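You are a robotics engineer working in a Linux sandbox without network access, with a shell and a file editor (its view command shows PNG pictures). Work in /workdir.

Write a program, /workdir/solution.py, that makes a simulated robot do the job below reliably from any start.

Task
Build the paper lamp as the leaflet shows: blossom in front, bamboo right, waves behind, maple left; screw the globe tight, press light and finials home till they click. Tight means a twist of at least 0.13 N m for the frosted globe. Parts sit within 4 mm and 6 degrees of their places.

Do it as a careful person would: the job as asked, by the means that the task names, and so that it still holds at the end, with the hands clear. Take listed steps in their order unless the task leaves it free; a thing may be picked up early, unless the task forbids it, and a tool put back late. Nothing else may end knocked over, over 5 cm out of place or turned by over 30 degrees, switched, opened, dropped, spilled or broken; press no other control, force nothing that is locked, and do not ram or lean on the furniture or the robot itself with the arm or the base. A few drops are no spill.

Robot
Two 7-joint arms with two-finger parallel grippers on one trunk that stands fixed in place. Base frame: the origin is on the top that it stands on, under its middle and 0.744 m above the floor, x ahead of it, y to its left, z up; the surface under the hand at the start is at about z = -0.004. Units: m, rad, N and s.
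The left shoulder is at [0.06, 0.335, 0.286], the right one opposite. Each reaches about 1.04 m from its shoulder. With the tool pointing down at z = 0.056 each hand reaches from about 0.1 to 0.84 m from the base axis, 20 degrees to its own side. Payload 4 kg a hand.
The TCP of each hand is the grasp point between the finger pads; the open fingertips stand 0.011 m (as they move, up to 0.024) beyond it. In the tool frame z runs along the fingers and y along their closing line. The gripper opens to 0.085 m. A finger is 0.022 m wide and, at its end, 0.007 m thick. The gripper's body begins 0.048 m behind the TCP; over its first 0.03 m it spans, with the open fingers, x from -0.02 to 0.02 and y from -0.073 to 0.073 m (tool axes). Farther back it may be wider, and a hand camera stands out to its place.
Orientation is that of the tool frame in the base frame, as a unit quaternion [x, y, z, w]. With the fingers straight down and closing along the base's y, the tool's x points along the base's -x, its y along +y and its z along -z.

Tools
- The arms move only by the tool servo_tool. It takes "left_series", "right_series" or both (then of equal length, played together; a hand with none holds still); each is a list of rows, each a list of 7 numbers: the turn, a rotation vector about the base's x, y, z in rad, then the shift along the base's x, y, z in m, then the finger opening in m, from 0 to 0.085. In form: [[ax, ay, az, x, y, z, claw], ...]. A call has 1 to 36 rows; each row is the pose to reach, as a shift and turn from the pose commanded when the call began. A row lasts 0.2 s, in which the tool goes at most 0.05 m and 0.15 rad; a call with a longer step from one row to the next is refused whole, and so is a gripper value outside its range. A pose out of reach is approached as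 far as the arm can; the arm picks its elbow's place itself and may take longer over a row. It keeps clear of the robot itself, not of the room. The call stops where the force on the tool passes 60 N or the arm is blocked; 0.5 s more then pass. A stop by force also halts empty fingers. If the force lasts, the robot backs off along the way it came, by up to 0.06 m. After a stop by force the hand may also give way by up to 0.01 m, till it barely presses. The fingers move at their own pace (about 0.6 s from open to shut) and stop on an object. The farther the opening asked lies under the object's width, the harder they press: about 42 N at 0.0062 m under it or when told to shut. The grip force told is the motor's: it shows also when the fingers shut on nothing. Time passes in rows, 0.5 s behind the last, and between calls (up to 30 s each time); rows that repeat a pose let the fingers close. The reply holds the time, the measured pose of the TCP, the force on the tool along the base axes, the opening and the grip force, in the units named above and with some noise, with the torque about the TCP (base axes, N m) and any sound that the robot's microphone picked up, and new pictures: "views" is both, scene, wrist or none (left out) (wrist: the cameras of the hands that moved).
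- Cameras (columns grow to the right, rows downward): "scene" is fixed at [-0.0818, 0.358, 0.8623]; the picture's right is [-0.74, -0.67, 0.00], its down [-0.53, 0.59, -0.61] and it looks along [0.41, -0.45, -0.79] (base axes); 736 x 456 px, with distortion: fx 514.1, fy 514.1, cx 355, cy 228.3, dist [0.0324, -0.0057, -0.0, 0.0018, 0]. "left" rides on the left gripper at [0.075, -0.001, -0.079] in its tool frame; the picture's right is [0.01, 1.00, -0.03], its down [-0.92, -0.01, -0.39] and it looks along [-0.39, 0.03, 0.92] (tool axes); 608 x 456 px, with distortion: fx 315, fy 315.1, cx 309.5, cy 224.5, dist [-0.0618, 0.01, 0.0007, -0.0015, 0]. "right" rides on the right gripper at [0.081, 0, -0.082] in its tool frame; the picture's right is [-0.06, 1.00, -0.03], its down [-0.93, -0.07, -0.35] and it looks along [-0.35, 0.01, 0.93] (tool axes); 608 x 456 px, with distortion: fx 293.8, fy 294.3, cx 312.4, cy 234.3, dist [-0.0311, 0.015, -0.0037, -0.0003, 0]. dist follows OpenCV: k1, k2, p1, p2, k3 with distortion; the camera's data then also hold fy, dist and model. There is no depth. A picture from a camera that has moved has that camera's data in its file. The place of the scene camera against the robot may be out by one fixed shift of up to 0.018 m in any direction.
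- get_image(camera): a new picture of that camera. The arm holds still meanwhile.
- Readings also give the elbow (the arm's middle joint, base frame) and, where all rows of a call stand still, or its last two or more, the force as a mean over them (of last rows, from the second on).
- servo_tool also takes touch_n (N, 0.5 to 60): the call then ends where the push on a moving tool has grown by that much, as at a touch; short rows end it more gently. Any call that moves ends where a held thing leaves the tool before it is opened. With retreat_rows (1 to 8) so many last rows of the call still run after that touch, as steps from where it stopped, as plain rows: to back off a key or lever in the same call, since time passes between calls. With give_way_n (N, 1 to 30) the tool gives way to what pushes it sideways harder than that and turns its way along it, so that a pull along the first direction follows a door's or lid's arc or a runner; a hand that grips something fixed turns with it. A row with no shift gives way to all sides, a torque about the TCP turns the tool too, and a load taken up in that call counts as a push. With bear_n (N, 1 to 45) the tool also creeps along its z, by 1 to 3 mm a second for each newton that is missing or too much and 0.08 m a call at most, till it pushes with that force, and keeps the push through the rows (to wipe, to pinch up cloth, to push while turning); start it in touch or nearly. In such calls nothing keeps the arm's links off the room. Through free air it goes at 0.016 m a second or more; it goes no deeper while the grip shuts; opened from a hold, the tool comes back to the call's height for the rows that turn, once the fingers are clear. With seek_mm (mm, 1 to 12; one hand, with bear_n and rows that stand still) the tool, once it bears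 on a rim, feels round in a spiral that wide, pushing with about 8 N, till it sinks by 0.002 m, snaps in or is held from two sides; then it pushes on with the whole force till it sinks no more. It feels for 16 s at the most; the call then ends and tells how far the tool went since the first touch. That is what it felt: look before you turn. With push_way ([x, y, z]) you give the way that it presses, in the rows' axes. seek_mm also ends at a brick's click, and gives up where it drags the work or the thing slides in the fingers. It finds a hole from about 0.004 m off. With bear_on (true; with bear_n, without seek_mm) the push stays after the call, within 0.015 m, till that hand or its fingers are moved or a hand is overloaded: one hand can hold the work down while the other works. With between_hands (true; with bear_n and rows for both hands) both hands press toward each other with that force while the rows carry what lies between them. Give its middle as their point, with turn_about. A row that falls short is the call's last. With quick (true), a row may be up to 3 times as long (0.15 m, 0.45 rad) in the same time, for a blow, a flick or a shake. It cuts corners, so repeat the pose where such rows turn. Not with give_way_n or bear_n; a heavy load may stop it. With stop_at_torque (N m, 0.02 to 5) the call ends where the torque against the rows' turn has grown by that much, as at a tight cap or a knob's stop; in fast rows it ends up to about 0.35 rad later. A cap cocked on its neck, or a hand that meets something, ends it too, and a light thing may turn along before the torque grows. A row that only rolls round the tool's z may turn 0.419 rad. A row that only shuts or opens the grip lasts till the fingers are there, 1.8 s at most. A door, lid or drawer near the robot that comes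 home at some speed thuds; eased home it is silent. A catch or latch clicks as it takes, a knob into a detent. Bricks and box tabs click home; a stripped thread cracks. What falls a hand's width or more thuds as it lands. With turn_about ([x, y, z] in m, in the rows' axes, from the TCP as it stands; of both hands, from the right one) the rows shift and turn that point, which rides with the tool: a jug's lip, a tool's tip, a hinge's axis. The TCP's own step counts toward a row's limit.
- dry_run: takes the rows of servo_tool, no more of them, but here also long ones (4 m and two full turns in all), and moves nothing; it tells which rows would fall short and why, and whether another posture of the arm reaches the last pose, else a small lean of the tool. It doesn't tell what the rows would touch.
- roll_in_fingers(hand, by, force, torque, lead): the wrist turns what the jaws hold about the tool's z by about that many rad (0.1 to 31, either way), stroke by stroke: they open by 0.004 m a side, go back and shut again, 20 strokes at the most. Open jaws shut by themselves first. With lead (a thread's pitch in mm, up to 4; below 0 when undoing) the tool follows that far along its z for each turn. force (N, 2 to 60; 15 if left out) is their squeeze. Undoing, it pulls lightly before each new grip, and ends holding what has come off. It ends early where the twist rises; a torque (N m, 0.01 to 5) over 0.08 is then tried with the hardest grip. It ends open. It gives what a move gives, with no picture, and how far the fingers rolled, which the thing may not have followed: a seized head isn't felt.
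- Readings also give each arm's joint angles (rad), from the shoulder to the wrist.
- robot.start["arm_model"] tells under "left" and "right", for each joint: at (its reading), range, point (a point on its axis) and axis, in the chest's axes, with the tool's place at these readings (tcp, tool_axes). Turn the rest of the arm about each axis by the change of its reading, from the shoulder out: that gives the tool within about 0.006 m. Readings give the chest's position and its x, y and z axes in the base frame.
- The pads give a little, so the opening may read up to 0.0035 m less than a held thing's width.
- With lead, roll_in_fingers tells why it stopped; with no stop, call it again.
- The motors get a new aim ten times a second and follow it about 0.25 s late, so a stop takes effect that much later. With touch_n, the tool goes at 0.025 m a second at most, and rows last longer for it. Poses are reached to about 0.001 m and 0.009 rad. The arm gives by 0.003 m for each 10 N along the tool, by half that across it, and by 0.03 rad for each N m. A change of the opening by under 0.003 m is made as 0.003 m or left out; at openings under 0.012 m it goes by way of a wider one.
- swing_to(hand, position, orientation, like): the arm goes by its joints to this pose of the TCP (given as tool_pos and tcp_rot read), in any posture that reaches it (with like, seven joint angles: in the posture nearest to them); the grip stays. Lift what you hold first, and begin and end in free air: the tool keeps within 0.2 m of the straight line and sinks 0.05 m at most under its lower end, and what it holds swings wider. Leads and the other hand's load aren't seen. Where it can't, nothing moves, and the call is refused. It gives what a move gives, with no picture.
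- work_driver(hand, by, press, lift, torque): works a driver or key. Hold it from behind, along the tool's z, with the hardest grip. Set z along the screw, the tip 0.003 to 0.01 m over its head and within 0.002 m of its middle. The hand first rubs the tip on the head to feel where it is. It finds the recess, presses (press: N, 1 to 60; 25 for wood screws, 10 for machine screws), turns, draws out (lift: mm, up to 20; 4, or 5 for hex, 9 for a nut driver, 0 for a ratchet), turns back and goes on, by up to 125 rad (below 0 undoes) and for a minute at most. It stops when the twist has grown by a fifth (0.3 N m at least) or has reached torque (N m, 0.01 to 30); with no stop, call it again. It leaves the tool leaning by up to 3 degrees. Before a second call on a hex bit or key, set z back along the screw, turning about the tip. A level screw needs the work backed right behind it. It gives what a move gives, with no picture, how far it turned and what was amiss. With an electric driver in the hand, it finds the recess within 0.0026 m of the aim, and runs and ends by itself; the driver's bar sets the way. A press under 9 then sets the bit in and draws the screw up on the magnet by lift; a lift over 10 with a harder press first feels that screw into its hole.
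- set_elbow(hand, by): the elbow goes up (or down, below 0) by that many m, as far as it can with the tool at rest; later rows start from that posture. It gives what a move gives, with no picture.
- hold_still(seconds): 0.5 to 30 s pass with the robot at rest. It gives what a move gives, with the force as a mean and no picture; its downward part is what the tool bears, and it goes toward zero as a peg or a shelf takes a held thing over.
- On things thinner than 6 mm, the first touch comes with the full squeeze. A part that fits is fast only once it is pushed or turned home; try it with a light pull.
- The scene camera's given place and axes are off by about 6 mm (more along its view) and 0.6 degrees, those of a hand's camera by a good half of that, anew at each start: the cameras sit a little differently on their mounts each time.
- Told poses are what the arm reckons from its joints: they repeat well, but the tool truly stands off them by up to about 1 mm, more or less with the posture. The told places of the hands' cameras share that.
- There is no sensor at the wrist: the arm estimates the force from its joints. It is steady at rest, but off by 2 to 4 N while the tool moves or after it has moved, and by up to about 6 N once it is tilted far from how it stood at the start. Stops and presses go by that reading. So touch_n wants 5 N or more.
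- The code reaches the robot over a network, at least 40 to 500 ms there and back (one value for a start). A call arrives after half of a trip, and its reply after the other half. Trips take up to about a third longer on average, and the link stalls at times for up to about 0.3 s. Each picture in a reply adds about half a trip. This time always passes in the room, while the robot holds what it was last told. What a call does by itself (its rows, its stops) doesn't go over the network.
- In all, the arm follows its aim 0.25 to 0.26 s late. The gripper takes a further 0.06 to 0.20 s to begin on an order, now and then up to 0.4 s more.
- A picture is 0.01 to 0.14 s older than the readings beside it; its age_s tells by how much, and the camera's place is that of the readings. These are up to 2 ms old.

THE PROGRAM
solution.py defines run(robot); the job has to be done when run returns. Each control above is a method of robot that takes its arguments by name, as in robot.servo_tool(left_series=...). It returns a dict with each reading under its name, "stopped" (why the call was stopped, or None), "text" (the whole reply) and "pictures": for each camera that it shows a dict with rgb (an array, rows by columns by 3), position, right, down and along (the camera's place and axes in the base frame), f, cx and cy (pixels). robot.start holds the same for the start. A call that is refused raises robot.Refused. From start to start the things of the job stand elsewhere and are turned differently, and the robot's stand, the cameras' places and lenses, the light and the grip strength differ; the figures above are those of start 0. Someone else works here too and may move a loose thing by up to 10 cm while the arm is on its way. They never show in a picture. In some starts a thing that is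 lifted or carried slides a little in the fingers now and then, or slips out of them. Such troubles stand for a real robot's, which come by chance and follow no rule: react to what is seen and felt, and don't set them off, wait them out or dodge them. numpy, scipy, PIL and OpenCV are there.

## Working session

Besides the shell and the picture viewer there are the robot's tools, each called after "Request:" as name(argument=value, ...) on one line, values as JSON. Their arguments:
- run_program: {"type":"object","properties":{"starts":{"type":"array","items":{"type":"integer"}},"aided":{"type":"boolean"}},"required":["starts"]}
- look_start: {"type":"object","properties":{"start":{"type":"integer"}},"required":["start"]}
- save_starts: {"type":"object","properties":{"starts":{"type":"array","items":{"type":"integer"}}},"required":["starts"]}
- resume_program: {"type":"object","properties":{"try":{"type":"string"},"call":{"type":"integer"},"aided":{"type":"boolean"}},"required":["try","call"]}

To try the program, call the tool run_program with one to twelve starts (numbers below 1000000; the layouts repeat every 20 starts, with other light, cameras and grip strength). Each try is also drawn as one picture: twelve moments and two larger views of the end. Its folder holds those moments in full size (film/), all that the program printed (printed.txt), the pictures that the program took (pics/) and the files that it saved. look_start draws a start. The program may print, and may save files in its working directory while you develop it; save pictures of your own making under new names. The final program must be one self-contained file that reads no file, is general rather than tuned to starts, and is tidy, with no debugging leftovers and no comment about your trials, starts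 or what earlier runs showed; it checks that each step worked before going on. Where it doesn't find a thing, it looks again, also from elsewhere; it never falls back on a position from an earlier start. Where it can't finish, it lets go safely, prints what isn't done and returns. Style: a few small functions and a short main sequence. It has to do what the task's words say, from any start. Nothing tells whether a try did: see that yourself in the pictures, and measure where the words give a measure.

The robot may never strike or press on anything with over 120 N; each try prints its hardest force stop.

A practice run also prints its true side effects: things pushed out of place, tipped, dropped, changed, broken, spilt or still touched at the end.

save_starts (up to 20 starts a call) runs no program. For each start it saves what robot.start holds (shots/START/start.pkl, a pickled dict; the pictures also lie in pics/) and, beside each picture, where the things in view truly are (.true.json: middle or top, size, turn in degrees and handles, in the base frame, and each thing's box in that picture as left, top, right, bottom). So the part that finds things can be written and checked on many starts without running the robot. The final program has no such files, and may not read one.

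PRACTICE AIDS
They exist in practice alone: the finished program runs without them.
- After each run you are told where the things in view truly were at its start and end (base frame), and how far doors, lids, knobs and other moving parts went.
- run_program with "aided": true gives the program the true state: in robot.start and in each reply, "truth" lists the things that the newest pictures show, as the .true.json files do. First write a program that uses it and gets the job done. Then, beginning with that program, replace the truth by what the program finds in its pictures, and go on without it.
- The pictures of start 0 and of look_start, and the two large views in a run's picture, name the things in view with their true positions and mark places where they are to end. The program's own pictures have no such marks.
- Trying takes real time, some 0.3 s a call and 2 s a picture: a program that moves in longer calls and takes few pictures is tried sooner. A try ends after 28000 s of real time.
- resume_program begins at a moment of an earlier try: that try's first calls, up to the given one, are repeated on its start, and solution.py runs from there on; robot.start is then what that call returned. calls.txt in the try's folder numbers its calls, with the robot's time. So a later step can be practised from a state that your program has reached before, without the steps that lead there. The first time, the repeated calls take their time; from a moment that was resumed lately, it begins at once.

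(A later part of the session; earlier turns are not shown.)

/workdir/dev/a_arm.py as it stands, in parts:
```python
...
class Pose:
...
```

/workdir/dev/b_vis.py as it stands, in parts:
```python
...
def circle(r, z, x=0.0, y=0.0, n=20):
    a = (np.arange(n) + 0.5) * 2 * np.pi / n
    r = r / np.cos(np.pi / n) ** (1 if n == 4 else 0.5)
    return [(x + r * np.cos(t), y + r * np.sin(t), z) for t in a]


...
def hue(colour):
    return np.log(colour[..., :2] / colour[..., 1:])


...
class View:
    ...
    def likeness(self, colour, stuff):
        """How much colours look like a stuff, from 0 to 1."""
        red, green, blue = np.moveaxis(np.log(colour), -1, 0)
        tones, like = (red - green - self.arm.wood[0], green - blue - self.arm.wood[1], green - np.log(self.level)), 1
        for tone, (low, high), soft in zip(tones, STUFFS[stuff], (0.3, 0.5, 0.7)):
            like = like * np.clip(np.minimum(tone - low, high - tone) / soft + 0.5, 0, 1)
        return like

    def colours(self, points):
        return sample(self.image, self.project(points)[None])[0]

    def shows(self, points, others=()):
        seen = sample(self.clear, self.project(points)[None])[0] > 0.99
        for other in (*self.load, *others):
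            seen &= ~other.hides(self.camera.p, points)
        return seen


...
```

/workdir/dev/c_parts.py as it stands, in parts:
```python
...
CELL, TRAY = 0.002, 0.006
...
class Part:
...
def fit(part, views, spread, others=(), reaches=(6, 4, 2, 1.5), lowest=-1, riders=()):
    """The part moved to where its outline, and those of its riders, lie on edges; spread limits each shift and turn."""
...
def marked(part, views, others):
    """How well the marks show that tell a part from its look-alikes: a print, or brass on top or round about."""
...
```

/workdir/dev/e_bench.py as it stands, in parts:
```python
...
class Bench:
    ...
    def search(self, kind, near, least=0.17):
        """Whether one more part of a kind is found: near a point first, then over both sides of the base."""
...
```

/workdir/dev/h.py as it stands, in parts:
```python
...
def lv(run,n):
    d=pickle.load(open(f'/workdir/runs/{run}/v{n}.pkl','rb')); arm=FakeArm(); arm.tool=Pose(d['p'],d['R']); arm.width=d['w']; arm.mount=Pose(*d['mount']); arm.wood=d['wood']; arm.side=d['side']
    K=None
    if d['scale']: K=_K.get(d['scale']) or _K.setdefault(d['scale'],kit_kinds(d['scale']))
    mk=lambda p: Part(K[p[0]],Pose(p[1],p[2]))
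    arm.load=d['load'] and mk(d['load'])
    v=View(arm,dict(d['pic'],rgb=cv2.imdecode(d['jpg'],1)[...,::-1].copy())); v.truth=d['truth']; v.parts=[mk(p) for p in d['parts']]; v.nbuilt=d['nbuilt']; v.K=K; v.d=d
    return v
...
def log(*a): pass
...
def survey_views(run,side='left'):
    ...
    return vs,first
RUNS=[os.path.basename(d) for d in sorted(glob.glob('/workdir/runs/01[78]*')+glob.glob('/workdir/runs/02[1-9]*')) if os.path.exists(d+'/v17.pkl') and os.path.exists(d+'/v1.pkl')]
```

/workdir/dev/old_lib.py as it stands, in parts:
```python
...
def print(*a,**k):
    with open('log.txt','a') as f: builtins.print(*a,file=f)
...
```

View /workdir/runs/030_start706/film.png

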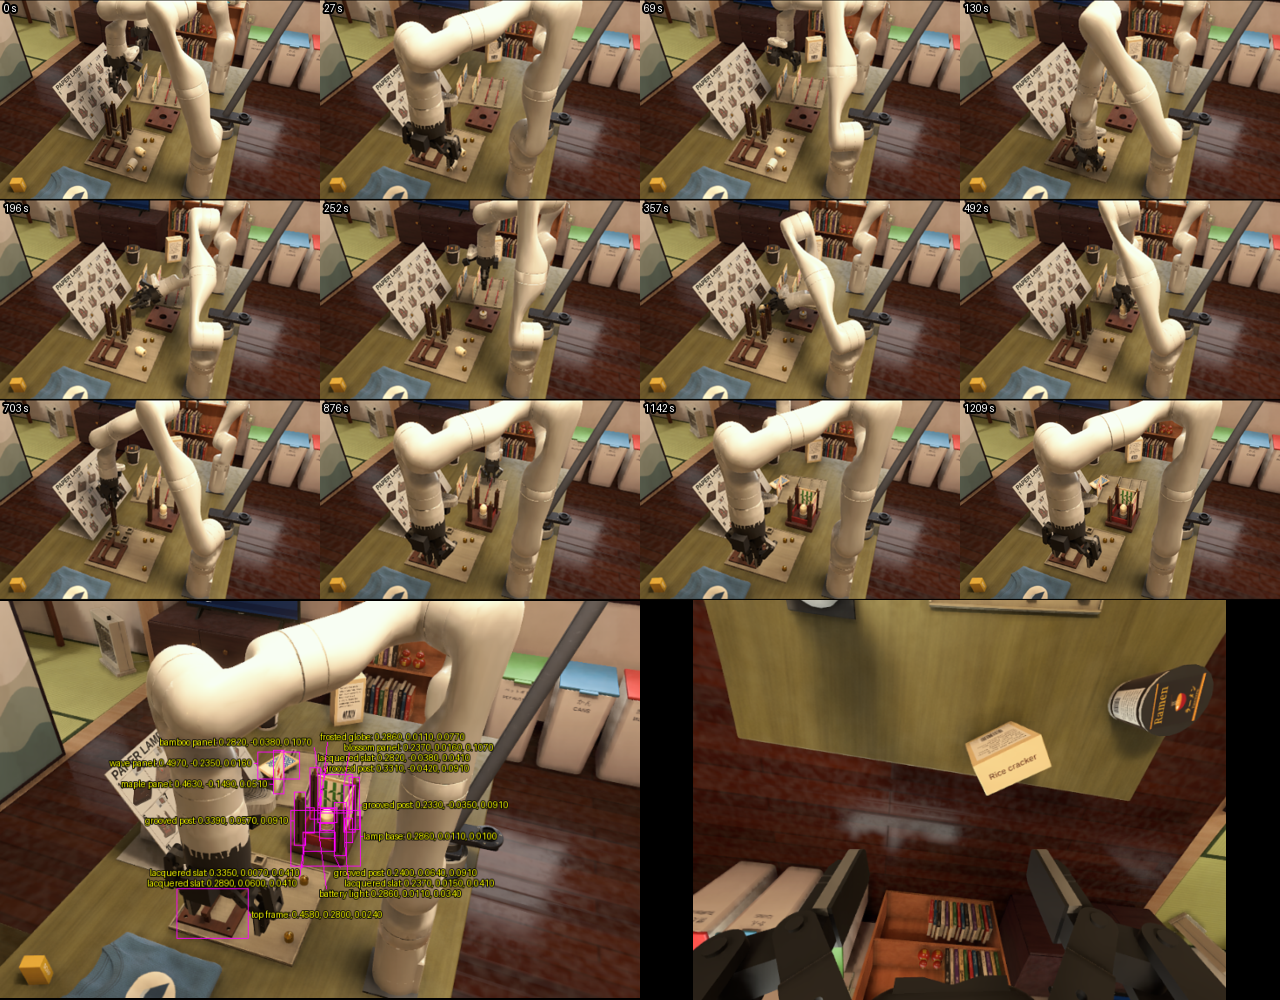

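Request:
run_program(starts=[700,705,706,708,720,728,725,711], aided=true)

```text
start 700: the program ran to its end; ended at 1221 s after 612 calls; force stops 0; side effects: none; picture: runs/031_start700/film.png
truly, at the start (base frame, m): lamp base middle [0.282, -0.053, 0.011], turned -92.0 degrees; grooved post middle [0.407, 0.184, 0.087], turned 103.0 degrees; grooved post middle [0.419, 0.131, 0.087], turned 103.0 degrees; grooved post middle [0.335, 0.167, 0.087], turned 103.0 degrees; grooved post middle [0.321, 0.102, 0.087], turned 121.0 degrees; lacquered slat middle [0.317, -0.378, 0.018], turned 101.0 degrees; blossom panel middle [0.438, -0.355, 0.052], turned -79.0 degrees; lacquered slat middle [0.294, -0.257, 0.018], turned 101.0 degrees; bamboo panel middle [0.414, -0.234, 0.052], turned 101.0 degrees; lacquered slat middle [0.358, -0.386, 0.018], turned 97.0 degrees; wave panel middle [0.521, -0.339, 0.052], turned -79.0 degrees; lacquered slat middle [0.347, -0.247, 0.018], turned -79.0 degrees; maple panel middle [0.497, -0.218, 0.052], turned 101.0 degrees; top frame middle [0.345, 0.271, 0.025], turned 103.0 degrees; battery light middle [0.261, 0.22, 0.03], turned 90.0 degrees; frosted globe middle [0.249, 0.271, 0.028], turned 166.0 degrees
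truly, at the end (base frame, m): lamp base middle [0.282, -0.053, 0.011], turned -92.0 degrees; grooved post middle [0.231, -0.101, 0.091], turned -1.0 degrees; grooved post middle [0.235, -0.002, 0.091], turned 177.0 degrees; grooved post middle [0.33, -0.105, 0.091], turned 178.0 degrees; grooved post middle [0.334, -0.006, 0.091], turned -3.0 degrees; lacquered slat middle [0.233, -0.051, 0.042], turned 88.0 degrees; blossom panel middle [0.233, -0.052, 0.108], turned -93.0 degrees; lacquered slat middle [0.284, -0.004, 0.042], turned -2.0 degrees; bamboo panel middle [0.281, -0.103, 0.108], turned -2.0 degrees; lacquered slat middle [0.281, -0.103, 0.042], turned -2.0 degrees; wave panel middle [0.332, -0.055, 0.108], turned -92.0 degrees; lacquered slat middle [0.332, -0.055, 0.042], turned 88.0 degrees; maple panel middle [0.285, -0.004, 0.108], turned -2.0 degrees; top frame middle [0.282, -0.053, 0.181], turned 88.0 degrees; frosted globe middle [0.283, -0.053, 0.078], turned -161.0 degrees; brass finial middle [0.235, -0.002, 0.178], turned 44.0 degrees

start 705: the program ran to its end; ended at 1317 s after 637 calls; force stops 0; side effects: none; picture: runs/031_start705/film.png
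truly, at the start (base frame, m): lamp base middle [0.344, -0.097, 0.01], turned -88.0 degrees; grooved post middle [0.44, 0.127, 0.087], turned 100.0 degrees; grooved post middle [0.421, 0.071, 0.087], turned 85.0 degrees; grooved post middle [0.367, 0.114, 0.087], turned 100.0 degrees; grooved post middle [0.376, 0.06, 0.087], turned -169.0 degrees; lacquered slat middle [0.335, -0.405, 0.017], turned 105.0 degrees; blossom panel middle [0.455, -0.372, 0.052], turned -75.0 degrees; lacquered slat middle [0.302, -0.286, 0.017], turned 105.0 degrees; bamboo panel middle [0.535, -0.35, 0.052], turned 105.0 degrees; lacquered slat middle [0.369, -0.397, 0.017], turned 98.0 degrees; wave panel middle [0.421, -0.253, 0.052], turned 105.0 degrees; lacquered slat middle [0.333, -0.271, 0.017], turned 100.0 degrees; maple panel middle [0.503, -0.231, 0.052], turned 105.0 degrees; top frame middle [0.385, 0.218, 0.024], turned -170.0 degrees; battery light middle [0.279, 0.218, 0.03], turned -43.0 degrees; frosted globe middle [0.319, 0.077, 0.018], turned 44.0 degrees
truly, at the end (base frame, m): lamp base middle [0.342, -0.099, 0.01], turned -89.0 degrees; grooved post middle [0.293, -0.149, 0.091], turned 1.0 degrees; grooved post middle [0.291, -0.05, 0.091], turned 91.0 degrees; grooved post middle [0.393, -0.148, 0.091], turned -179.0 degrees; grooved post middle [0.391, -0.048, 0.091], turned -179.0 degrees; lacquered slat middle [0.292, -0.1, 0.041], turned 91.0 degrees; blossom panel middle [0.292, -0.1, 0.108], turned -89.0 degrees; lacquered slat middle [0.341, -0.049, 0.041], turned 1.0 degrees; bamboo panel middle [0.344, -0.148, 0.108], turned 1.0 degrees; lacquered slat middle [0.343, -0.149, 0.041], turned 1.0 degrees; wave panel middle [0.392, -0.097, 0.108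], turned 91.0 degrees; lacquered slat middle [0.392, -0.098, 0.041], turned 91.0 degrees; maple panel middle [0.341, -0.049, 0.108], turned 2.0 degrees; top frame middle [0.342, -0.099, 0.182], turned -89.0 degrees; battery light middle [0.342, -0.099, 0.034], turned -71.0 degrees; frosted globe middle [0.342, -0.099, 0.077], turned 1.0 degrees

start 706: the program ran to its end; ended at 1568 s after 739 calls; force stops 0; side effects: none; picture: runs/031_start706/film.png
truly, at the start (base frame, m): lamp base middle [0.286, 0.011, 0.01], turned -94.0 degrees; grooved post middle [0.493, 0.187, 0.087], turned 87.0 degrees; grooved post middle [0.49, 0.133, 0.087], turned 87.0 degrees; grooved post middle [0.418, 0.19, 0.087], turned 87.0 degrees; grooved post middle [0.416, 0.136, 0.087], turned 87.0 degrees; blossom panel middle [0.387, -0.277, 0.051], turned -86.0 degrees; lacquered slat middle [0.255, -0.163, 0.017], turned 94.0 degrees; bamboo panel middle [0.379, -0.154, 0.051], turned -86.0 degrees; lacquered slat middle [0.318, -0.282, 0.017], turned -86.0 degrees; wave panel middle [0.47, -0.272, 0.051], turned 94.0 degrees; lacquered slat middle [0.309, -0.159, 0.017], turned 94.0 degrees; maple panel middle [0.463, -0.149, 0.051], turned -86.0 degrees; top frame middle [0.458, 0.28, 0.024], turned -92.0 degrees; battery light middle [0.338, 0.325, 0.019], turned 58.0 degrees; frosted globe middle [0.33, 0.242, 0.018], turned -21.0 degrees; brass finial middle [0.328, 0.17, 0.012], turned -70.0 degrees
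truly, at the end (base frame, m): lamp base middle [0.286, 0.011, 0.01], turned -94.0 degrees; grooved post middle [0.233, -0.034, 0.091], turned 176.0 degrees; grooved post middle [0.24, 0.065, 0.091], turned -4.0 degrees; grooved post middle [0.332, -0.042, 0.091], turned -4.0 degrees; grooved post middle [0.339, 0.057, 0.091], turned -94.0 degrees; lacquered slat middle [0.282, -0.038, 0.041], turned 176.0 degrees; blossom panel middle [0.237, 0.015, 0.107], turned -94.0 degrees; lacquered slat middle [0.236, 0.015, 0.041], turned 86.0 degrees; bamboo panel middle [0.282, -0.039, 0.107], turned -5.0 degrees; lacquered slat middle [0.29, 0.061, 0.041], turned -4.0 degrees; wave panel middle [0.335, 0.007, 0.107], turned 86.0 degrees; maple panel middle [0.29, 0.061, 0.107], turned 175.0 degrees; top frame middle [0.286, 0.011, 0.181], turned -94.0 degrees; battery light middle [0.286, 0.011, 0.034], turned -49.0 degrees; frosted globe middle [0.286, 0.011, 0.077], turned -145.0 degrees; brass finial middle [0.339, 0.057, 0.177], turned -125.0 degrees

start 708: the program ran to its end; ended at 1301 s after 633 calls; force stops 0; side effects: none; picture: runs/031_start708/film.png
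truly, at the start (base frame, m): lamp base middle [0.326, -0.196, 0.006], turned -163.0 degrees; grooved post middle [0.491, -0.008, 0.078], turned 95.0 degrees; grooved post middle [0.496, -0.059, 0.078], turned 95.0 degrees; grooved post middle [0.421, -0.015, 0.078], turned 95.0 degrees; grooved post middle [0.426, -0.066, 0.078], turned 95.0 degrees; lacquered slat middle [0.238, -0.536, 0.013], turned 94.0 degrees; blossom panel middle [0.355, -0.527, 0.045], turned -86.0 degrees; lacquered slat middle [0.229, -0.42, 0.013], turned -86.0 degrees; bamboo panel middle [0.346, -0.411, 0.045], turned -86.0 degrees; lacquered slat middle [0.272, -0.524, 0.013], turned 90.0 degrees; wave panel middle [0.434, -0.521, 0.045], turned -86.0 degrees; lacquered slat middle [0.281, -0.416, 0.013], turned -86.0 degrees; maple panel middle [0.424, -0.406, 0.045], turned 94.0 degrees; top frame middle [0.446, 0.082, 0.019], turned 95.0 degrees; battery light middle [0.33, 0.113, 0.025], turned 157.0 degrees; frosted globe middle [0.379, -0.058, 0.014], turned 113.0 degrees
truly, at the end (base frame, m): lamp base middle [0.326, -0.196, 0.006], turned -163.0 degrees; grooved post middle [0.268, -0.165, 0.082], turned 17.0 degrees; grooved post middle [0.295, -0.254, 0.082], turned -73.0 degrees; grooved post middle [0.358, -0.138, 0.082], turned -73.0 degrees; grooved post middle [0.385, -0.227, 0.082], turned -73.0 degrees; lacquered slat middle [0.281, -0.209, 0.035], turned -73.0 degrees; blossom panel middle [0.281, -0.209, 0.098], turned -73.0 degrees; lacquered slat middle [0.371, -0.182, 0.035], turned -73.0 degrees; bamboo panel middle [0.34, -0.241, 0.098], turned 16.0 degrees; lacquered slat middle [0.34, -0.241, 0.035], turned 17.0 degrees; wave panel middle [0.371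, -0.182, 0.098], turned -73.0 degrees; lacquered slat middle [0.313, -0.151, 0.035], turned -163.0 degrees; maple panel middle [0.312, -0.151, 0.098], turned 17.0 degrees; top frame middle [0.327, -0.196, 0.167], turned 107.0 degrees; frosted globe middle [0.326, -0.196, 0.069], turned 156.0 degrees; brass finial middle [0.268, -0.165, 0.164], turned 91.0 degrees

start 720: the program ran to its end; ended at 1248 s after 596 calls; force stops 0; side effects: none; picture: runs/031_start720/film.png
truly, at the start (base frame, m): lamp base middle [0.282, -0.053, 0.011], turned -92.0 degrees; grooved post middle [0.407, 0.183, 0.087], turned 103.0 degrees; grooved post middle [0.419, 0.13, 0.087], turned 103.0 degrees; grooved post middle [0.334, 0.167, 0.087], turned 104.0 degrees; grooved post middle [0.322, 0.102, 0.087], turned 122.0 degrees; lacquered slat middle [0.317, -0.378, 0.018], turned 101.0 degrees; blossom panel middle [0.438, -0.355, 0.052], turned -79.0 degrees; lacquered slat middle [0.294, -0.257, 0.018], turned 101.0 degrees; bamboo panel middle [0.414, -0.234, 0.052], turned 101.0 degrees; lacquered slat middle [0.358, -0.386, 0.018], turned 97.0 degrees; wave panel middle [0.521, -0.339, 0.052], turned -79.0 degrees; lacquered slat middle [0.347, -0.247, 0.018], turned -79.0 degrees; maple panel middle [0.497, -0.218, 0.052], turned 101.0 degrees; top frame middle [0.344, 0.27, 0.025], turned 103.0 degrees; battery light middle [0.261, 0.219, 0.03], turned 91.0 degrees; frosted globe middle [0.248, 0.27, 0.028], turned 166.0 degrees
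truly, at the end (base frame, m): lamp base middle [0.282, -0.053, 0.011], turned -92.0 degrees; grooved post middle [0.231, -0.101, 0.091], turned 178.0 degrees; grooved post middle [0.234, -0.002, 0.091], turned 88.0 degrees; grooved post middle [0.33, -0.105, 0.091], turned 178.0 degrees; grooved post middle [0.334, -0.005, 0.091], turned -2.0 degrees; lacquered slat middle [0.233, -0.051, 0.042], turned -92.0 degrees; blossom panel middle [0.233, -0.051, 0.108], turned -92.0 degrees; bamboo panel middle [0.281, -0.103, 0.108], turned -2.0 degrees; lacquered slat middle [0.28, -0.103, 0.042], turned -2.0 degrees; wave panel middle [0.332, -0.055, 0.108], turned -92.0 degrees; lacquered slat middle [0.332, -0.055, 0.042], turned -92.0 degrees; maple panel middle [0.284, -0.003, 0.108], turned -2.0 degrees; top frame middle [0.282, -0.053, 0.181], turned 88.0 degrees; frosted globe middle [0.282, -0.053, 0.078], turned 105.0 degrees; brass finial middle [0.234, -0.002, 0.178], turned 49.0 degrees; brass finial middle [0.33, -0.105, 0.178], turned -137.0 degrees

start 728: the program ran to its end; ended at 1327 s after 685 calls; force stops 0; side effects: none; picture: runs/031_start728/film.png
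truly, at the start (base frame, m): lamp base middle [0.326, -0.196, 0.006], turned -163.0 degrees; grooved post middle [0.491, -0.008, 0.078], turned 95.0 degrees; grooved post middle [0.496, -0.059, 0.078], turned 95.0 degrees; grooved post middle [0.421, -0.015, 0.078], turned 95.0 degrees; grooved post middle [0.426, -0.066, 0.078], turned 95.0 degrees; lacquered slat middle [0.238, -0.536, 0.013], turned 94.0 degrees; blossom panel middle [0.355, -0.527, 0.045], turned -86.0 degrees; lacquered slat middle [0.229, -0.42, 0.013], turned -86.0 degrees; bamboo panel middle [0.346, -0.411, 0.045], turned -86.0 degrees; lacquered slat middle [0.272, -0.524, 0.013], turned 90.0 degrees; wave panel middle [0.434, -0.521, 0.045], turned -86.0 degrees; lacquered slat middle [0.281, -0.416, 0.013], turned -86.0 degrees; maple panel middle [0.424, -0.406, 0.045], turned 94.0 degrees; top frame middle [0.446, 0.082, 0.019], turned 95.0 degrees; battery light middle [0.33, 0.113, 0.025], turned 157.0 degrees; frosted globe middle [0.379, -0.058, 0.014], turned 113.0 degrees
truly, at the end (base frame, m): lamp base middle [0.326, -0.195, 0.006], turned -163.0 degrees; grooved post middle [0.267, -0.164, 0.082], turned 107.0 degrees; grooved post middle [0.295, -0.254, 0.082], turned -73.0 degrees; grooved post middle [0.356, -0.137, 0.082], turned -163.0 degrees; lacquered slat middle [0.281, -0.209, 0.035], turned -73.0 degrees; blossom panel middle [0.281, -0.209, 0.098], turned 107.0 degrees; lacquered slat middle [0.311, -0.151, 0.035], turned -163.0 degrees; lacquered slat middle [0.37, -0.182, 0.035], turned 107.0 degrees; wave panel middle [0.37, -0.181, 0.098], turned -73.0 degrees; maple panel middle [0.312, -0.151, 0.098], turned 17.0 degrees; top frame middle [0.325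, -0.195, 0.167], turned 107.0 degrees; battery light middle [0.326, -0.195, 0.028], turned -82.0 degrees; frosted globe middle [0.326, -0.195, 0.069], turned 139.0 degrees; brass finial middle [0.267, -0.164, 0.164], turned 77.0 degrees; brass finial middle [0.295, -0.254, 0.164], turned -168.0 degrees; brass finial middle [0.384, -0.226, 0.164], turned 177.0 degrees

start 725: the program ran to its end; ended at 1372 s after 633 calls; force stops 0; side effects: none; picture: runs/031_start725/film.png
truly, at the start (base frame, m): lamp base middle [0.344, -0.097, 0.01], turned -88.0 degrees; grooved post middle [0.44, 0.127, 0.087], turned 100.0 degrees; grooved post middle [0.421, 0.071, 0.087], turned 85.0 degrees; grooved post middle [0.367, 0.114, 0.087], turned 100.0 degrees; grooved post middle [0.376, 0.06, 0.087], turned -169.0 degrees; lacquered slat middle [0.335, -0.405, 0.017], turned 105.0 degrees; blossom panel middle [0.455, -0.372, 0.052], turned -75.0 degrees; lacquered slat middle [0.302, -0.286, 0.017], turned 105.0 degrees; bamboo panel middle [0.535, -0.35, 0.052], turned 105.0 degrees; lacquered slat middle [0.369, -0.397, 0.017], turned 98.0 degrees; wave panel middle [0.421, -0.253, 0.052], turned 105.0 degrees; lacquered slat middle [0.333, -0.271, 0.017], turned 100.0 degrees; maple panel middle [0.503, -0.231, 0.052], turned 105.0 degrees; top frame middle [0.385, 0.218, 0.024], turned -170.0 degrees; battery light middle [0.279, 0.218, 0.03], turned -43.0 degrees; frosted globe middle [0.319, 0.077, 0.018], turned 44.0 degrees
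truly, at the end (base frame, m): lamp base middle [0.345, -0.097, 0.01], turned -88.0 degrees; grooved post middle [0.296, -0.148, 0.091], turned 2.0 degrees; grooved post middle [0.294, -0.048, 0.091], turned -178.0 degrees; grooved post middle [0.396, -0.145, 0.091], turned 2.0 degrees; grooved post middle [0.393, -0.045, 0.091], turned 2.0 degrees; lacquered slat middle [0.295, -0.098, 0.041], turned 92.0 degrees; blossom panel middle [0.295, -0.098, 0.108], turned -88.0 degrees; lacquered slat middle [0.343, -0.047, 0.041], turned 1.0 degrees; bamboo panel middle [0.346, -0.146, 0.108], turned 1.0 degrees; lacquered slat middle [0.346, -0.146, 0.041], turned 1.0 degrees; wave panel middle [0.395, -0.095, 0.108], turned 91.0 degrees; lacquered slat middle [0.395, -0.095, 0.041], turned 92.0 degrees; maple panel middle [0.344, -0.046, 0.108], turned 2.0 degrees; top frame middle [0.385, 0.218, 0.024], turned -170.0 degrees; frosted globe middle [0.345, -0.097, 0.078], turned 79.0 degrees; brass finial middle [0.264, 0.168, 0.012], turned 63.0 degrees
Stopped: the frame was not found. Not done: frame (0), finial (0), finial (1), finial (2), finial (3)

start 711: the program ran to its end; ended at 1763 s after 825 calls; force stops 0; side effects: none; picture: runs/031_start711/film.png
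truly, at the start (base frame, m): lamp base middle [0.258, -0.203, 0.011], turned -98.0 degrees; grooved post middle [0.444, 0.007, 0.084], turned 93.0 degrees; grooved post middle [0.447, -0.045, 0.084], turned 93.0 degrees; grooved post middle [0.349, -0.014, 0.084], turned 103.0 degrees; grooved post middle [0.376, -0.049, 0.084], turned 93.0 degrees; lacquered slat middle [0.239, -0.53, 0.018], turned 93.0 degrees; blossom panel middle [0.373, -0.522, 0.05], turned -89.0 degrees; lacquered slat middle [0.236, -0.423, 0.018], turned 88.0 degrees; bamboo panel middle [0.369, -0.404, 0.05], turned 91.0 degrees; lacquered slat middle [0.285, -0.537, 0.018], turned 78.0 degrees; wave panel middle [0.454, -0.52, 0.05], turned -89.0 degrees; lacquered slat middle [0.304, -0.406, 0.018], turned 91.0 degrees; maple panel middle [0.451, -0.402, 0.05], turned -89.0 degrees; top frame middle [0.402, 0.1, 0.024], turned 93.0 degrees; battery light middle [0.301, 0.112, 0.03], turned -88.0 degrees; frosted globe middle [0.298, 0.026, 0.018], turned -73.0 degrees
truly, at the end (base frame, m): lamp base middle [0.258, -0.203, 0.011], turned -98.0 degrees; grooved post middle [0.204, -0.242, 0.088], turned 172.0 degrees; grooved post middle [0.218, -0.149, 0.088], turned 82.0 degrees; grooved post middle [0.312, -0.163, 0.088], turned 82.0 degrees; grooved post middle [0.298, -0.256, 0.088], turned -8.0 degrees; lacquered slat middle [0.251, -0.249, 0.04], turned 171.0 degrees; blossom panel middle [0.211, -0.196, 0.103], turned -99.0 degrees; bamboo panel middle [0.251, -0.249, 0.103], turned -8.0 degrees; lacquered slat middle [0.305, -0.209, 0.04], turned 81.0 degrees; wave panel middle [0.305, -0.21, 0.103], turned -98.0 degrees; lacquered slat middle [0.211, -0.196, 0.04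], turned 82.0 degrees; maple panel middle [0.265, -0.155, 0.103], turned 172.0 degrees; top frame middle [0.257, -0.203, 0.174], turned -99.0 degrees; brass finial middle [0.298, -0.256, 0.171], turned -53.0 degrees; brass finial middle [0.218, -0.149, 0.171], turned 12.0 degrees; brass finial middle [0.204, -0.242, 0.171], turned 98.0 degrees
```

```bash
cd /workdir/dev; ./ov 031 700; ./lg 031/725 "notice|frame" | tail -40
```

```text
700:  #81 ~slat caught on a post;
705:  #30 REFUSED;#148 rival 0.118 0.118;#150 rival 0.110 0.110;
706:  #38 REFUSED; #84 REFUSED;
708:  #26 !globe lies differently;#136 rival 0.117 0.117;
711:  #28 REFUSED; #32 !globe was not where it had been; #137 ~panel caught on a post; #157 !finial slipped out of fingers; #165 !finial slipped out of fingers; #196 REFUSED;
720: 
725:  #124 !frame was not where it had been; #136 !frame was not found; #148 !frame was not found; #160 !frame was not found; #172 !frame was not found; #184 !frame was not found;
728:  #26 !globe lies differently; #71 ~slat caught on a post; #78 !slat slipped out of fingers; #88 ~slat caught on a post;
45 #8 notice panel [.534 -.350 .053] True .597 err[-.536 -.447 .621] tilt1
45 #8 notice panel [.455 -.372 .053] True .492 err[-.052 -.249 .644]
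45 #8 notice panel [.502 -.231 .052] True .585 err[-.658 -.337 .294] tilt1
45 #8 notice panel [.421 -.254 .053] True .463 err[-.5 -1.0 .6] tilt1
45 #8 notice slat [.335 -.405 .018] True .524 err[-.5 -.3 1.4]
45 #8 notice slat [.368 -.398 .018] True .694 err[-.6 -.6 1.1]
45 #8 notice slat [.333 -.272 .018] True .627 err[-.5 -.5 .9]
45 #8 notice slat [.302 -.286 .018] True .443 err[.4 .1 1.3]
90 #16 notice post [.421 .072 .088] True .440 err[-.5 1.0 1.1]
90 #16 notice post [.440 .128 .087] True .390 err[.262 .632 .413]
90 #16 notice post [.376 .061 .087] True .358 err[-.1 1.0 .2]
90 #16 notice post [.367 .115 .087] True .358 err[-.2 1.0 .4]
90 #16 notice frame [.385 .219 .025] True .259 err[-.0 1.0 1.2]
90 #16 notice globe [.318 .078 .018] False .550 err[-.5 .9 .4] tilt92
90 #16 notice light [.279 .218 .030] True .397 err[-.314 .191 -.082]
90 #16 notice finial [.173 -.031 .006] True .334 -
90 #16 notice finial [.207 .140 .012] True .140 -
90 #16 notice finial [.207 .140 .012] True .140 -
90 #16 notice finial [.207 .140 .012] True .140 -
991 #122 STEP ('frame', 0)
991 #122 PLAN frame [.385 .219 .025] 1.730 left [.0 .0 -1.0] .000 -> [.345 -.097 .163]
1002 #124 refit frame .150 [-.9 -.4 .2] .009 [8.7 1.4 .2] True err[-.9 .6 1.4]
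1002 #124 MISHAP the frame was not where it had been
1002 #124 STEP ('frame', 0)
1070 #136 notice frame [.384 .219 .026] True .089 err[-.7 .5 1.5]
1070 #136 MISHAP the frame was not found
1070 #136 STEP ('frame', 0)
1135 #148 notice frame [.385 .218 .026] True .087 err[-.2 .3 1.9]
1135 #148 MISHAP the frame was not found
1135 #148 STEP ('frame', 0)
1210 #160 notice frame [.384 .219 .026] True .090 err[-.5 .5 1.6]
1210 #160 MISHAP the frame was not found
1210 #160 STEP ('frame', 0)
1292 #172 notice frame [.384 .218 .026] True .087 err[-.8 .4 2.0]
1292 #172 MISHAP the frame was not found
1292 #172 STEP ('frame', 0)
1363 #184 notice frame [.385 .219 .025] True .084 err[-.5 .7 1.3]
1363 #184 MISHAP the frame was not found
```

```bash
cd /workdir && cat dev/sv.py dev/mont.py; ls runs/030_start708/pics | wc -l; ls runs/030_start700/pics | grep png | tr '\n' ' '; cat runs/030_start700/pics/009_right.json
```

```text
# sv.py cols out run:n[:size[:what]] ...   what: load | part index | none ; size 0 = whole picture; trailing ! = no overlay
from h import *
cols,out=map(int,sys.argv[1:3]); ims=[]; run=None
for a in sys.argv[3:]:
    bare=a.endswith('!'); p=a.rstrip('!').split(':'); run=p[0].replace('/','_start') or run; v=lv(run,int(p[1])); size=float(p[2]) if len(p)>2 else 0
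    items=[] if bare else [(q.shape,q.pose) for q in v.parts]+[(q.shape,q.pose,(255,0,255)) for q in v.load]
    c=None
    if size:
        c=v.tool(UP*0.015)
        if len(p)>3: c=v.parts[int(p[3])].middle if p[3].lstrip('-').isdigit() else vec(*map(float,p[3].split(',')))
    im=overlay(v,items,c,size,out)
    if not size and out!=456: im=cv2.resize(im,(out*4//3,out),interpolation=cv2.INTER_AREA)
    cv2.putText(im,f'{run[9:]}:{p[1]}',(3,12),0,0.4,(0,255,255),1); ims.append(im)
mont(ims,cols,'/workdir/v/m.jpg')
import sys,pickle,cv2,numpy as np
def load(f):
    if f.endswith('.pkl'): return pickle.load(open(f,'rb'))['pic']['rgb'][...,::-1].copy()
    return cv2.imread(f)
def mont(ims,cols,out,scale=1):
    h=max(i.shape[0] for i in ims); w=max(i.shape[1] for i in ims)
    ims=[cv2.copyMakeBorder(i,0,h-i.shape[0],0,w-i.shape[1],0) for i in ims]
    while len(ims)%cols: ims.append(np.zeros_like(ims[0]))
    m=np.vstack([np.hstack(ims[i:i+cols]) for i in range(0,len(ims),cols)])
    if scale!=1: m=cv2.resize(m,None,fx=scale,fy=scale,interpolation=cv2.INTER_CUBIC if scale>1 else cv2.INTER_AREA)
    cv2.imwrite(out,m,[cv2.IMWRITE_JPEG_QUALITY,92])
if __name__=='__main__':
    cols=int(sys.argv[1]); scale=float(sys.argv[2]); fs=sys.argv[3:]
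    ims=[load(f) for f in fs]
    if scale<0: ims=[i[::-1,::-1].copy() for i in ims]; scale=-scale
    for i,f in zip(ims,fs): cv2.putText(i,f.split('/')[-1],(3,14),0,0.5,(0,255,255),1)
    mont(ims,cols,'/workdir/v/m.jpg',scale)
378
000_left.png 000_right.png 000_scene.png 009_right.png 011_right.png 014_right.png 016_right.png 019_right.png 024_right.png 027_right.png 029_right.png 035_left.png 040_left.png 042_left.png 045_left.png 050_left.png 053_left.png 055_left.png 058_left.png 061_left.png 063_left.png 065_left.png 074_left.png 076_left.png 085_left.png 087_left.png 095_right.png 097_right.png 099_right.png 107_right.png 110_right.png 144_right.png 146_right.png 148_right.png 150_right.png 153_right.png 160_right.png 169_left.png 171_left.png 173_left.png 183_left.png 185_left.png 193_left.png 195_left.png 197_left.png 199_left.png 201_left.png 211_left.png 213_left.png 220_left.png 222_left.png 225_left.png 227_left.png 229_left.png 238_left.png 240_left.png 248_left.png 250_left.png 252_left.png 254_left.png 256_left.png 266_left.png 268_left.png 304_left.png 306_left.png 343_left.png 349_left.png 351_left.png 354_left.png 356_left.png 358_left.png 362_left.png 364_left.png 366_left.png 369_left.png 371_left.png 375_right.png 377_right.png 379_right.png 381_right.png 386_right.png 388_right.png 390_right.png 392_right.png 395_right.png 397_right.png 399_right.png 401_right.png 408_left.png 410_left.png 412_left.png 414_left.png 420_right.png 423_right.png 425_right.png 427_right.png 429_right.png 431_right.png 433_right.png 435_right.png 440_left.png 442_left.png 444_left.png 446_left.png 450_right.png 452_right.png 456_right.png 458_right.png 461_right.png 463_right.png 465_right.png 467_right.png 471_left.png 473_left.png 475_left.png 477_left.png {"position":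 [0.2161, -0.06, 0.4867], "right": [-0.1684, 0.9831, -0.0721], "down": [0.8868, 0.1831, 0.4244], "along": [0.4304, 0.0075, -0.9027], "f": 289.2, "cx": 294.0, "cy": 239.9, "fy": 288.7, "dist": [-0.0755, 0.0266, -0.0012, 0.0001, 0], "model": "radial", "age_s": 0.024}
```

```bash
cd /workdir/dev && python3 sv.py 4 300 031/725:14:0.22:.385,.218,.02! :123:0.22:.385,.218,.02! :124:0.22:.385,.218,.02! :126:0.22:.385,.218,.02! && cat > t_tmp.py <<'E'
from h import *
for n in (9,14,15,123,124,126):
    v=lv('031_start725',n); v2=lv('031_start725',124); v.arm.wood=v2.arm.wood; v.arm.mount=v2.arm.mount
    fr=[p for p in v2.parts if p.kind.name=='frame'][0]
    P=fr.pose(np.array([(x,52*s,8) for x in (-30,-10,10,30) for s in(-1,1)])*v2.d['scale']/1000)
    c=v.colours(P); print(n,v.arm.wood,np.median(hue(c),0)-v.arm.wood,np.log(np.median(c[:,1])/v.level),v.likeness(c,'wood').mean(), v.likeness(c,'shaded wood').mean())
    P=fr.pose(np.array([(x,75*s,0) for x in (-30,-10,10,30) for s in(-1,1)])*v2.d['scale']/1000)
    c=v.colours(P); print('   tray',np.median(hue(c),0)-v.arm.wood,np.log(np.median(c[:,1])/v.level),v.likeness(c,'wood').mean())
E
python3 t_tmp.py
```

```text
9 [1.14 0.75] [-0.08  0.17] -0.927956 0.7852603 0.8996172
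   tray [-0.74 -0.  ] 0.592445 0.0
14 [1.14 0.75] [-0.3  -0.07] -0.35723847 0.039174013 0.27389362
   tray [-0.73  0.03] 0.5889441 0.0
15 [1.14 0.75] [-0.18  0.05] -0.14024438 0.17660329 0.17976469
   tray [-0.75 -0.07] 0.93317914 0.0
123 [1.14 0.75] [-0.38 -0.12] 0.348759 0.0 0.0
   tray [-0.7  -0.01] 0.97218025 0.0
124 [1.14 0.75] [-0.38 -0.11] 0.21286899 0.013700617 0.046412718
   tray [-0.74  0.  ] 1.0610973 0.0
126 [1.14 0.75] [-0.27 -0.03] -0.13387512 0.12433984 0.11971775
   tray [-0.75 -0.01] 1.0800209 0.0
```

View /workdir/v/m.jpg

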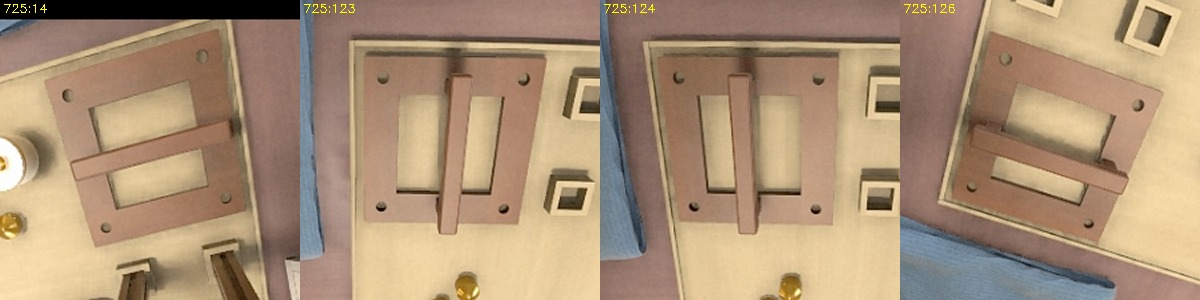

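```bash
cd /workdir/dev && cat > t_marg.py <<'E'
import glob,re,sys,collections,numpy as np
N=collections.defaultdict(list); R=collections.defaultdict(list)
for f in sorted(glob.glob(f'/workdir/runs/{sys.argv[1]}_start*/log.txt')):
    run=f.split('/')[3].replace('_start','/'); started=False
    for l in open(f):
        w=l.split()
        if w[2]=='STEP': started=True
        m=re.search(r'notice (\w+( slat)?) .* (True|False) ([\d.]+)',l)
        if m and not started: N[m[1]].append((float(m[4]),run))
        m=re.search(r'refit (\w+) ([\d.]+) \[.*?\] ([\d.]+)',l)
        if m: R[m[1]].append((max(float(m[2]),float(m[3])),run+w[1]))
for T,D in (('notice',N),('refit',R)):
    for k,v in D.items():
        v.sort(); s=np.array([a for a,_ in v]); print(T,k,len(v),np.percentile(s,[5,25,50]).round(2),' '.join(f'{a:.2f}:{b}' for a,b in v[:9]))
E
python3 t_marg.py '0[23][135689]'; cat t_surv.py
```

```text
notice panel 280 [0.47 0.51 0.56] 0.42:031/711 0.44:021/212 0.45:023/308 0.45:023/311 0.45:029/605 0.45:029/612 0.45:021/218 0.46:025/409 0.46:021/211
notice slat 280 [0.44 0.54 0.6 ] 0.25:023/308 0.31:023/308 0.34:023/308 0.34:031/708 0.35:021/209 0.35:023/308 0.39:025/306 0.39:031/708 0.39:028/422
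notice post 280 [0.46 0.53 0.57] 0.13:026/422 0.32:025/422 0.33:029/613 0.35:021/209 0.36:031/725 0.36:031/725 0.38:029/613 0.39:031/725 0.40:023/313
notice frame 70 [0.31 0.41 0.43] 0.26:031/725 0.30:031/705 0.30:031/708 0.31:021/208 0.31:021/215 0.34:028/518 0.34:029/619 0.36:023/312 0.38:029/610
notice globe 70 [0.47 0.58 0.63] 0.33:031/720 0.43:031/700 0.45:029/600 0.45:023/300 0.49:023/310 0.50:029/605 0.50:023/315 0.50:031/705 0.51:023/312
notice light 70 [0.33 0.38 0.46] 0.21:021/211 0.27:029/610 0.31:023/310 0.33:021/216 0.33:031/706 0.34:026/422 0.34:025/422 0.34:028/422 0.34:021/206
notice finial 280 [0.26 0.43 0.5 ] 0.14:031/725 0.14:031/725 0.14:031/725 0.15:021/208 0.15:021/208 0.15:021/208 0.17:021/208 0.21:025/306 0.22:021/215
refit light 264 [0.28 0.39 0.47] 0.08:021/211#16 0.13:021/211#45 0.14:021/211#46 0.14:021/211#31 0.18:021/211#30 0.23:021/216#19 0.24:025/422#23 0.25:021/211#62 0.25:021/211#63
refit globe 328 [0.35 0.49 0.57] 0.27:021/211#98 0.28:025/316#41 0.29:031/700#25 0.30:021/211#88 0.30:028/409#25 0.30:031/700#26 0.30:025/401#34 0.31:021/211#81 0.31:025/409#25
refit post 536 [0.42 0.5  0.56] 0.24:021/209#47 0.28:021/209#48 0.28:031/725#47 0.30:031/725#48 0.31:031/725#54 0.32:031/725#55 0.32:021/208#58 0.33:031/725#40 0.34:021/209#71
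refit slat 729 [0.31 0.43 0.51] 0.10:028/422#85 0.11:028/422#72 0.12:025/422#85 0.13:025/422#72 0.14:023/302#85 0.14:025/302#85 0.14:025/302#72 0.15:023/302#72 0.17:029/602#85
refit panel 500 [0.48 0.53 0.57] 0.41:021/217#117 0.41:021/217#118 0.42:029/604#126 0.44:028/517#130 0.44:028/407#112 0.44:021/214#114 0.45:028/517#124 0.45:028/517#117 0.45:028/407#111
refit frame 129 [0.25 0.34 0.38] 0.15:031/725#124 0.20:031/708#126 0.22:031/708#127 0.24:025/316#131 0.24:025/316#132 0.25:029/616#125 0.25:028/518#127 0.25:025/306#143 0.26:029/616#124
refit finial 573 [0.33 0.44 0.52] 0.03:026/422#21 0.23:031/708#147 0.27:021/215#164 0.27:031/708#148 0.27:025/306#199 0.27:029/613#166 0.28:021/215#163 0.29:028/517#158 0.29:025/306#198
from h import *
cv2.setNumThreads(1)
for run in [r for r in RUNS if len(sys.argv)<4 or sys.argv[3] in r][int(sys.argv[1])::int(sys.argv[2])]:
    B=Bench(Rb); out=run[1:3]+'/'+run[9:]; t0=time.time()
    for arm,names in zip(B.arms[::-1],(("panel","slat"),("post","frame","globe","light","finial"))):
        vs,f=survey_views(run,arm.side)
        if vs is None: continue
        B.kinds=f.K; B.base=f.parts[0]; T=true_parts(vs)
        for name in names:
            P=[]
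            for _ in range(f.K[name].count): P.append(B.find_near(f.K[name],vs,B.side_of(arm),0.3)); B.loose.append(P[-1])
            x=B.find_near(f.K[name],vs,B.side_of(arm),0.3)
            e=max([min(length(p.middle-t['centre']) for p in P)*1000 for k,_,t in T if k==name],default=0)
            out+=f" {name[:3]} {min(p.score for p in P):.2f}/{x.score:.2f}"+(f" e{e:.1f}" if e>2 else '')
            if name=='finial': out+=f" d{max(length((p.middle-B.side_of(arm))[:2]) for p in P):.2f}"
    print(out.replace('0.','.'),'%.0fs'%(time.time()-t0),flush=True)
```

```bash
cd /workdir/dev && ./lg 031/708 "finial" | head -30; ./lg 031/705 "notice finial"; python3 sv.py 6 200 031/725:14:0.07:.207,.14,.012! :15:0.07:.207,.14,.012! :16:0.07:.207,.14,.012! :14:0.07:.264,.168,.012! 031/708:147:0.07:.274,.061,.008! :148:0.07:.356,-.001,.008!
```

```text
84 #14 notice finial [.274 .061 .009] True .308 -
84 #14 notice finial [.357 -.001 .009] True .293 -
84 #14 notice finial [.303 -.048 .009] True .297 -
84 #14 notice finial [.330 .055 .010] True .281 -
1095 #131 STEP ('finial', 0)
1095 #131 PLAN finial [.330 .055 .010] 8.776 left [.0 .0 -1.0] .000 -> [.385 -.227 .157]
1102 #133 refit finial .412 [-.118 .493 -.634] .419 [-.1 .5 -.9] True -
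1106 #134 refit finial .399 [-.1 .5 -1.5] .397 [-.1 .6 -2.0] True -
1124 #136   load finial [-.500 .000 .500] -
1142 #138 BUILT finial [.292 .155 .125 .054] [.029 .236 .048] - cpu 100.761
1142 #138 STEP ('finial', 1)
1142 #138 PLAN finial [.357 -.001 .009] 8.878 left [.0 .0 -1.0] .000 -> [.358 -.138 .158]
1148 #140 refit finial .418 [.385 .308 -.174] .407 [.358 .303 -.287] True -
1152 #141 refit finial .382 [.4 .3 -1.2] .402 [.4 .5 -1.7] True -
1176 #143   load finial [.000 .000 .000] -
1190 #145 BUILT finial [.438 .195 .143 .058] [.084 -.120 .013] - cpu 106.189
1190 #145 STEP ('finial', 2)
1190 #145 PLAN finial [.303 -.048 .009] 8.992 right [.0 .0 -1.0] .000 -> [.295 -.254 .158]
1212 #147 refit finial .234 [-.549 .507 -.265] .197 [-.556 .493 -.245] True -
1215 #148 refit finial .261 [-.7 .3 -.8] .269 [-.8 .4 -1.0] True -
1230 #150   load finial [-.003 .000 .500] -
1244 #152 BUILT finial [.387 .200 .169 .054] [.243 .056 -.048] - cpu 111.212
1244 #152 STEP ('finial', 3)
1244 #152 PLAN finial [.274 .061 .009] 9.393 left [.0 .0 -1.0] .000 -> [.267 -.165 .158]
1257 #154 refit finial .377 [-.224 .410 -.597] .363 [-.3 .6 -1.2] True -
1261 #155 refit finial .383 [-.2 .5 -1.7] .389 [-.2 .6 -2.0] True -
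1276 #157   load finial [-.500 .000 .003] -
1290 #159 BUILT finial [.409 .223 .130 .055] [-.162 .083 -.056] - cpu 115.417
94 #16 notice finial [.173 -.032 .007] True .461 -
94 #16 notice finial [.236 .183 .013] True .465 -
94 #16 notice finial [.207 .139 .012] True .441 -
94 #16 notice finial [.264 .167 .013] True .419 -
```

View /workdir/v/m.jpg

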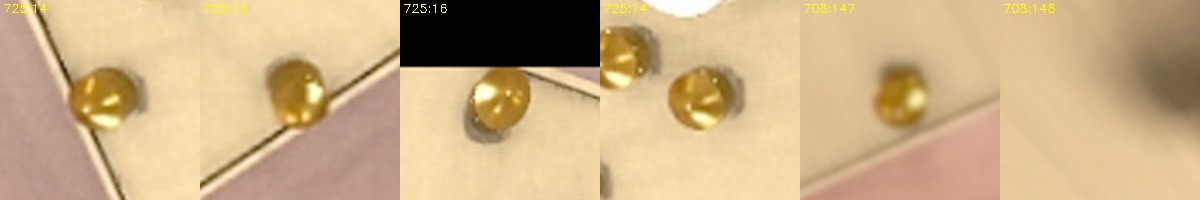

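```bash
cd /workdir/dev && cat > t_tmp.py <<'E'
from h import *
for run,pt in (('031_start725',(.207,.14)),('031_start708',(.274,.061)),('031_start705',(.207,.14)),('021_start208',(.274,.061))):
    vs,f=survey_views(run); K=f.K; z=f.parts[0].pose.p[2]+TRAY
    o=[p for p in f.parts if p.kind.name!='finial']
    p=fit(Part(K['finial'],Pose((*pt,z))),vs[-3:],(.01,.01,.002,.005,.005,.3),o)
    print(run,'wood',vs[0].arm.wood,'fit',round(p.score,2),'marked',round(marked(p,vs[-3:],o),2))
    for v in vs[-3:]:
        c=v.colours(p.middle+circle(0.017,0)); d=v.colours(p.middle+circle(0.006,0))
        print('   ring',np.median(hue(c),0)-v.arm.wood,'finial',np.median(hue(d),0)-v.arm.wood, v.likeness(d,'brass').mean())
E
python3 t_tmp.py
```

```text
031_start725 wood [1.14 0.75] fit 0.25 marked 1.0
   ring [-0.73  0.03] finial [-0.39  1.48] 0.1970205
   ring [-0.71  0.04] finial [-0.32  1.76] 0.1802859
   ring [-0.75  0.06] finial [-0.25  2.3 ] 0.33249468
031_start708 wood [1.23 0.43] fit 0.36 marked 1.0
   ring [-0.74  0.06] finial [-0.22  1.88] 0.41472578
   ring [-0.73  0.04] finial [-0.25  1.4 ] 0.33050427
   ring [-0.74  0.05] finial [-0.19  2.09] 0.49455994
031_start705 wood [1.15 0.5 ] fit 0.41 marked 1.0
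   ring [-0.66  0.14] finial [-0.29  1.45] 0.40104967
   ring [-0.65  0.18] finial [-0.2   1.42] 0.507638
   ring [-0.69  0.12] finial [-0.08  1.81] 0.67789584
021_start208 wood [1.17 1.  ] fit 0.27 marked 1.0
   ring [-0.74 -0.18] finial [-0.29  2.11] 0.3026442
   ring [-0.74 -0.19] finial [-0.32  1.94] 0.17914395
   ring [-0.74 -0.17] finial [-0.21  2.2 ] 0.42547736
```

```bash
cd /workdir/dev && sed -i "s#glob.glob('/workdir/runs/02\[1-9\]\*')#glob.glob('/workdir/runs/02[1-9]*')+glob.glob('/workdir/runs/0[3-9]*')#" h.py && cat > t_hue.py <<'E'
from h import *
import collections
D=collections.defaultdict(list); seen=set()
for run in RUNS[::-1]:
    s=run.split('start')[1]
    if s in seen: continue
    try: vs,f=survey_views(run)
    except Exception as e: continue
    if not vs: continue
    seen.add(s); sc=f.d['scale']; W=vs[0].arm.wood; D['wood'].append((*W,0,int(s)))
    def add(k,P,o):
        C=[(v.colours(P)/v.level)[v.shows(P,o)] for v in vs[-3:]]; C=np.concatenate(C)
        if len(C)>3: D[k].append((*(np.median(hue(C),0)-W),np.log(np.median(C[:,1])),int(s)))
    for p in f.parts:
        o=[q for q in f.parts if q is not p]
        if p.kind.name=='frame':
            add('frame',p.pose(np.array([(x,52*s_,8) for x in (-30,-10,10,30) for s_ in(-1,1)])*sc/1000),o)
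            add('tray',p.pose(np.array([(x,25*s_,0) for x in (-20,0,20) for s_ in(-1,1)])*sc/1000),f.parts)
        if p.kind.name=='finial': add('finial',p.middle+circle(0.006,0),o)
        if p.kind.name in('globe','light'): add('white',p.middle+circle(0.011,0),o)
for k,v in D.items():
    v=np.array(v); print(k,len(v))
    for i in range(3): o=np.argsort(v[:,i]); print('   ',np.percentile(v[:,i],[0,2,10,50,90,98,100]),v[o[:3],3],v[o[-3:],3])
E
python3 t_hue.py
```

```text
wood 78
    [0.7  0.77 0.89 1.04 1.17 1.23 1.31] [616.   0. 312.] [708.  10. 518.]
    [0.31 0.42 0.52 0.78 0.98 1.1  1.38] [  5. 517. 708.] [508.   3. 613.]
    [0. 0. 0. 0. 0. 0. 0.] [728. 725. 720.] [6. 1. 0.]
frame 78
    [-0.18 -0.13 -0.05  0.08  0.21  0.31  0.34] [725. 708. 215.] [313. 319. 613.]
    [-0.29 -0.26 -0.13  0.13  0.32  0.51  0.53] [209. 317. 515.] [216. 404. 602.]
    [-1.97 -1.81 -1.56 -1.13 -0.68 -0.53 -0.46] [209.   6. 706.] [705.   7. 725.]
tray 78
    [-0.75 -0.7  -0.65 -0.56 -0.46 -0.41 -0.38] [725.   8. 518.] [314. 319. 219.]
    [-0.35 -0.32 -0.21  0.01  0.21  0.25  0.25] [515. 209. 317.] [401. 518. 301.]
    [-0.28 -0.2  -0.04  0.36  0.8   0.99  1.22] [209.  11. 711.] [725. 610. 705.]
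white 156
    [-1.31 -1.17 -1.08 -0.86 -0.66 -0.6  -0.52] [518. 518. 310.] [700.   0. 213.]
    [-0.95 -0.71 -0.56 -0.32 -0.04  0.08  0.24] [310. 613. 317.] [  5. 720. 706.]
    [1.19 1.27 1.49 1.84 2.08 2.22 2.57] [301. 209. 314.] [705. 404. 318.]
finial 306
    [-0.38 -0.24 -0.2  -0.06  0.07  0.14  0.2 ] [725. 208. 518.] [219. 311. 602.]
    [0.89 1.13 1.36 1.82 2.38 2.58 2.67] [317. 219. 315.] [511.   2. 603.]
    [-1.39 -1.06 -0.64 -0.12  0.19  0.38  0.67] [706. 206. 506.] [405. 318. 725.]
```

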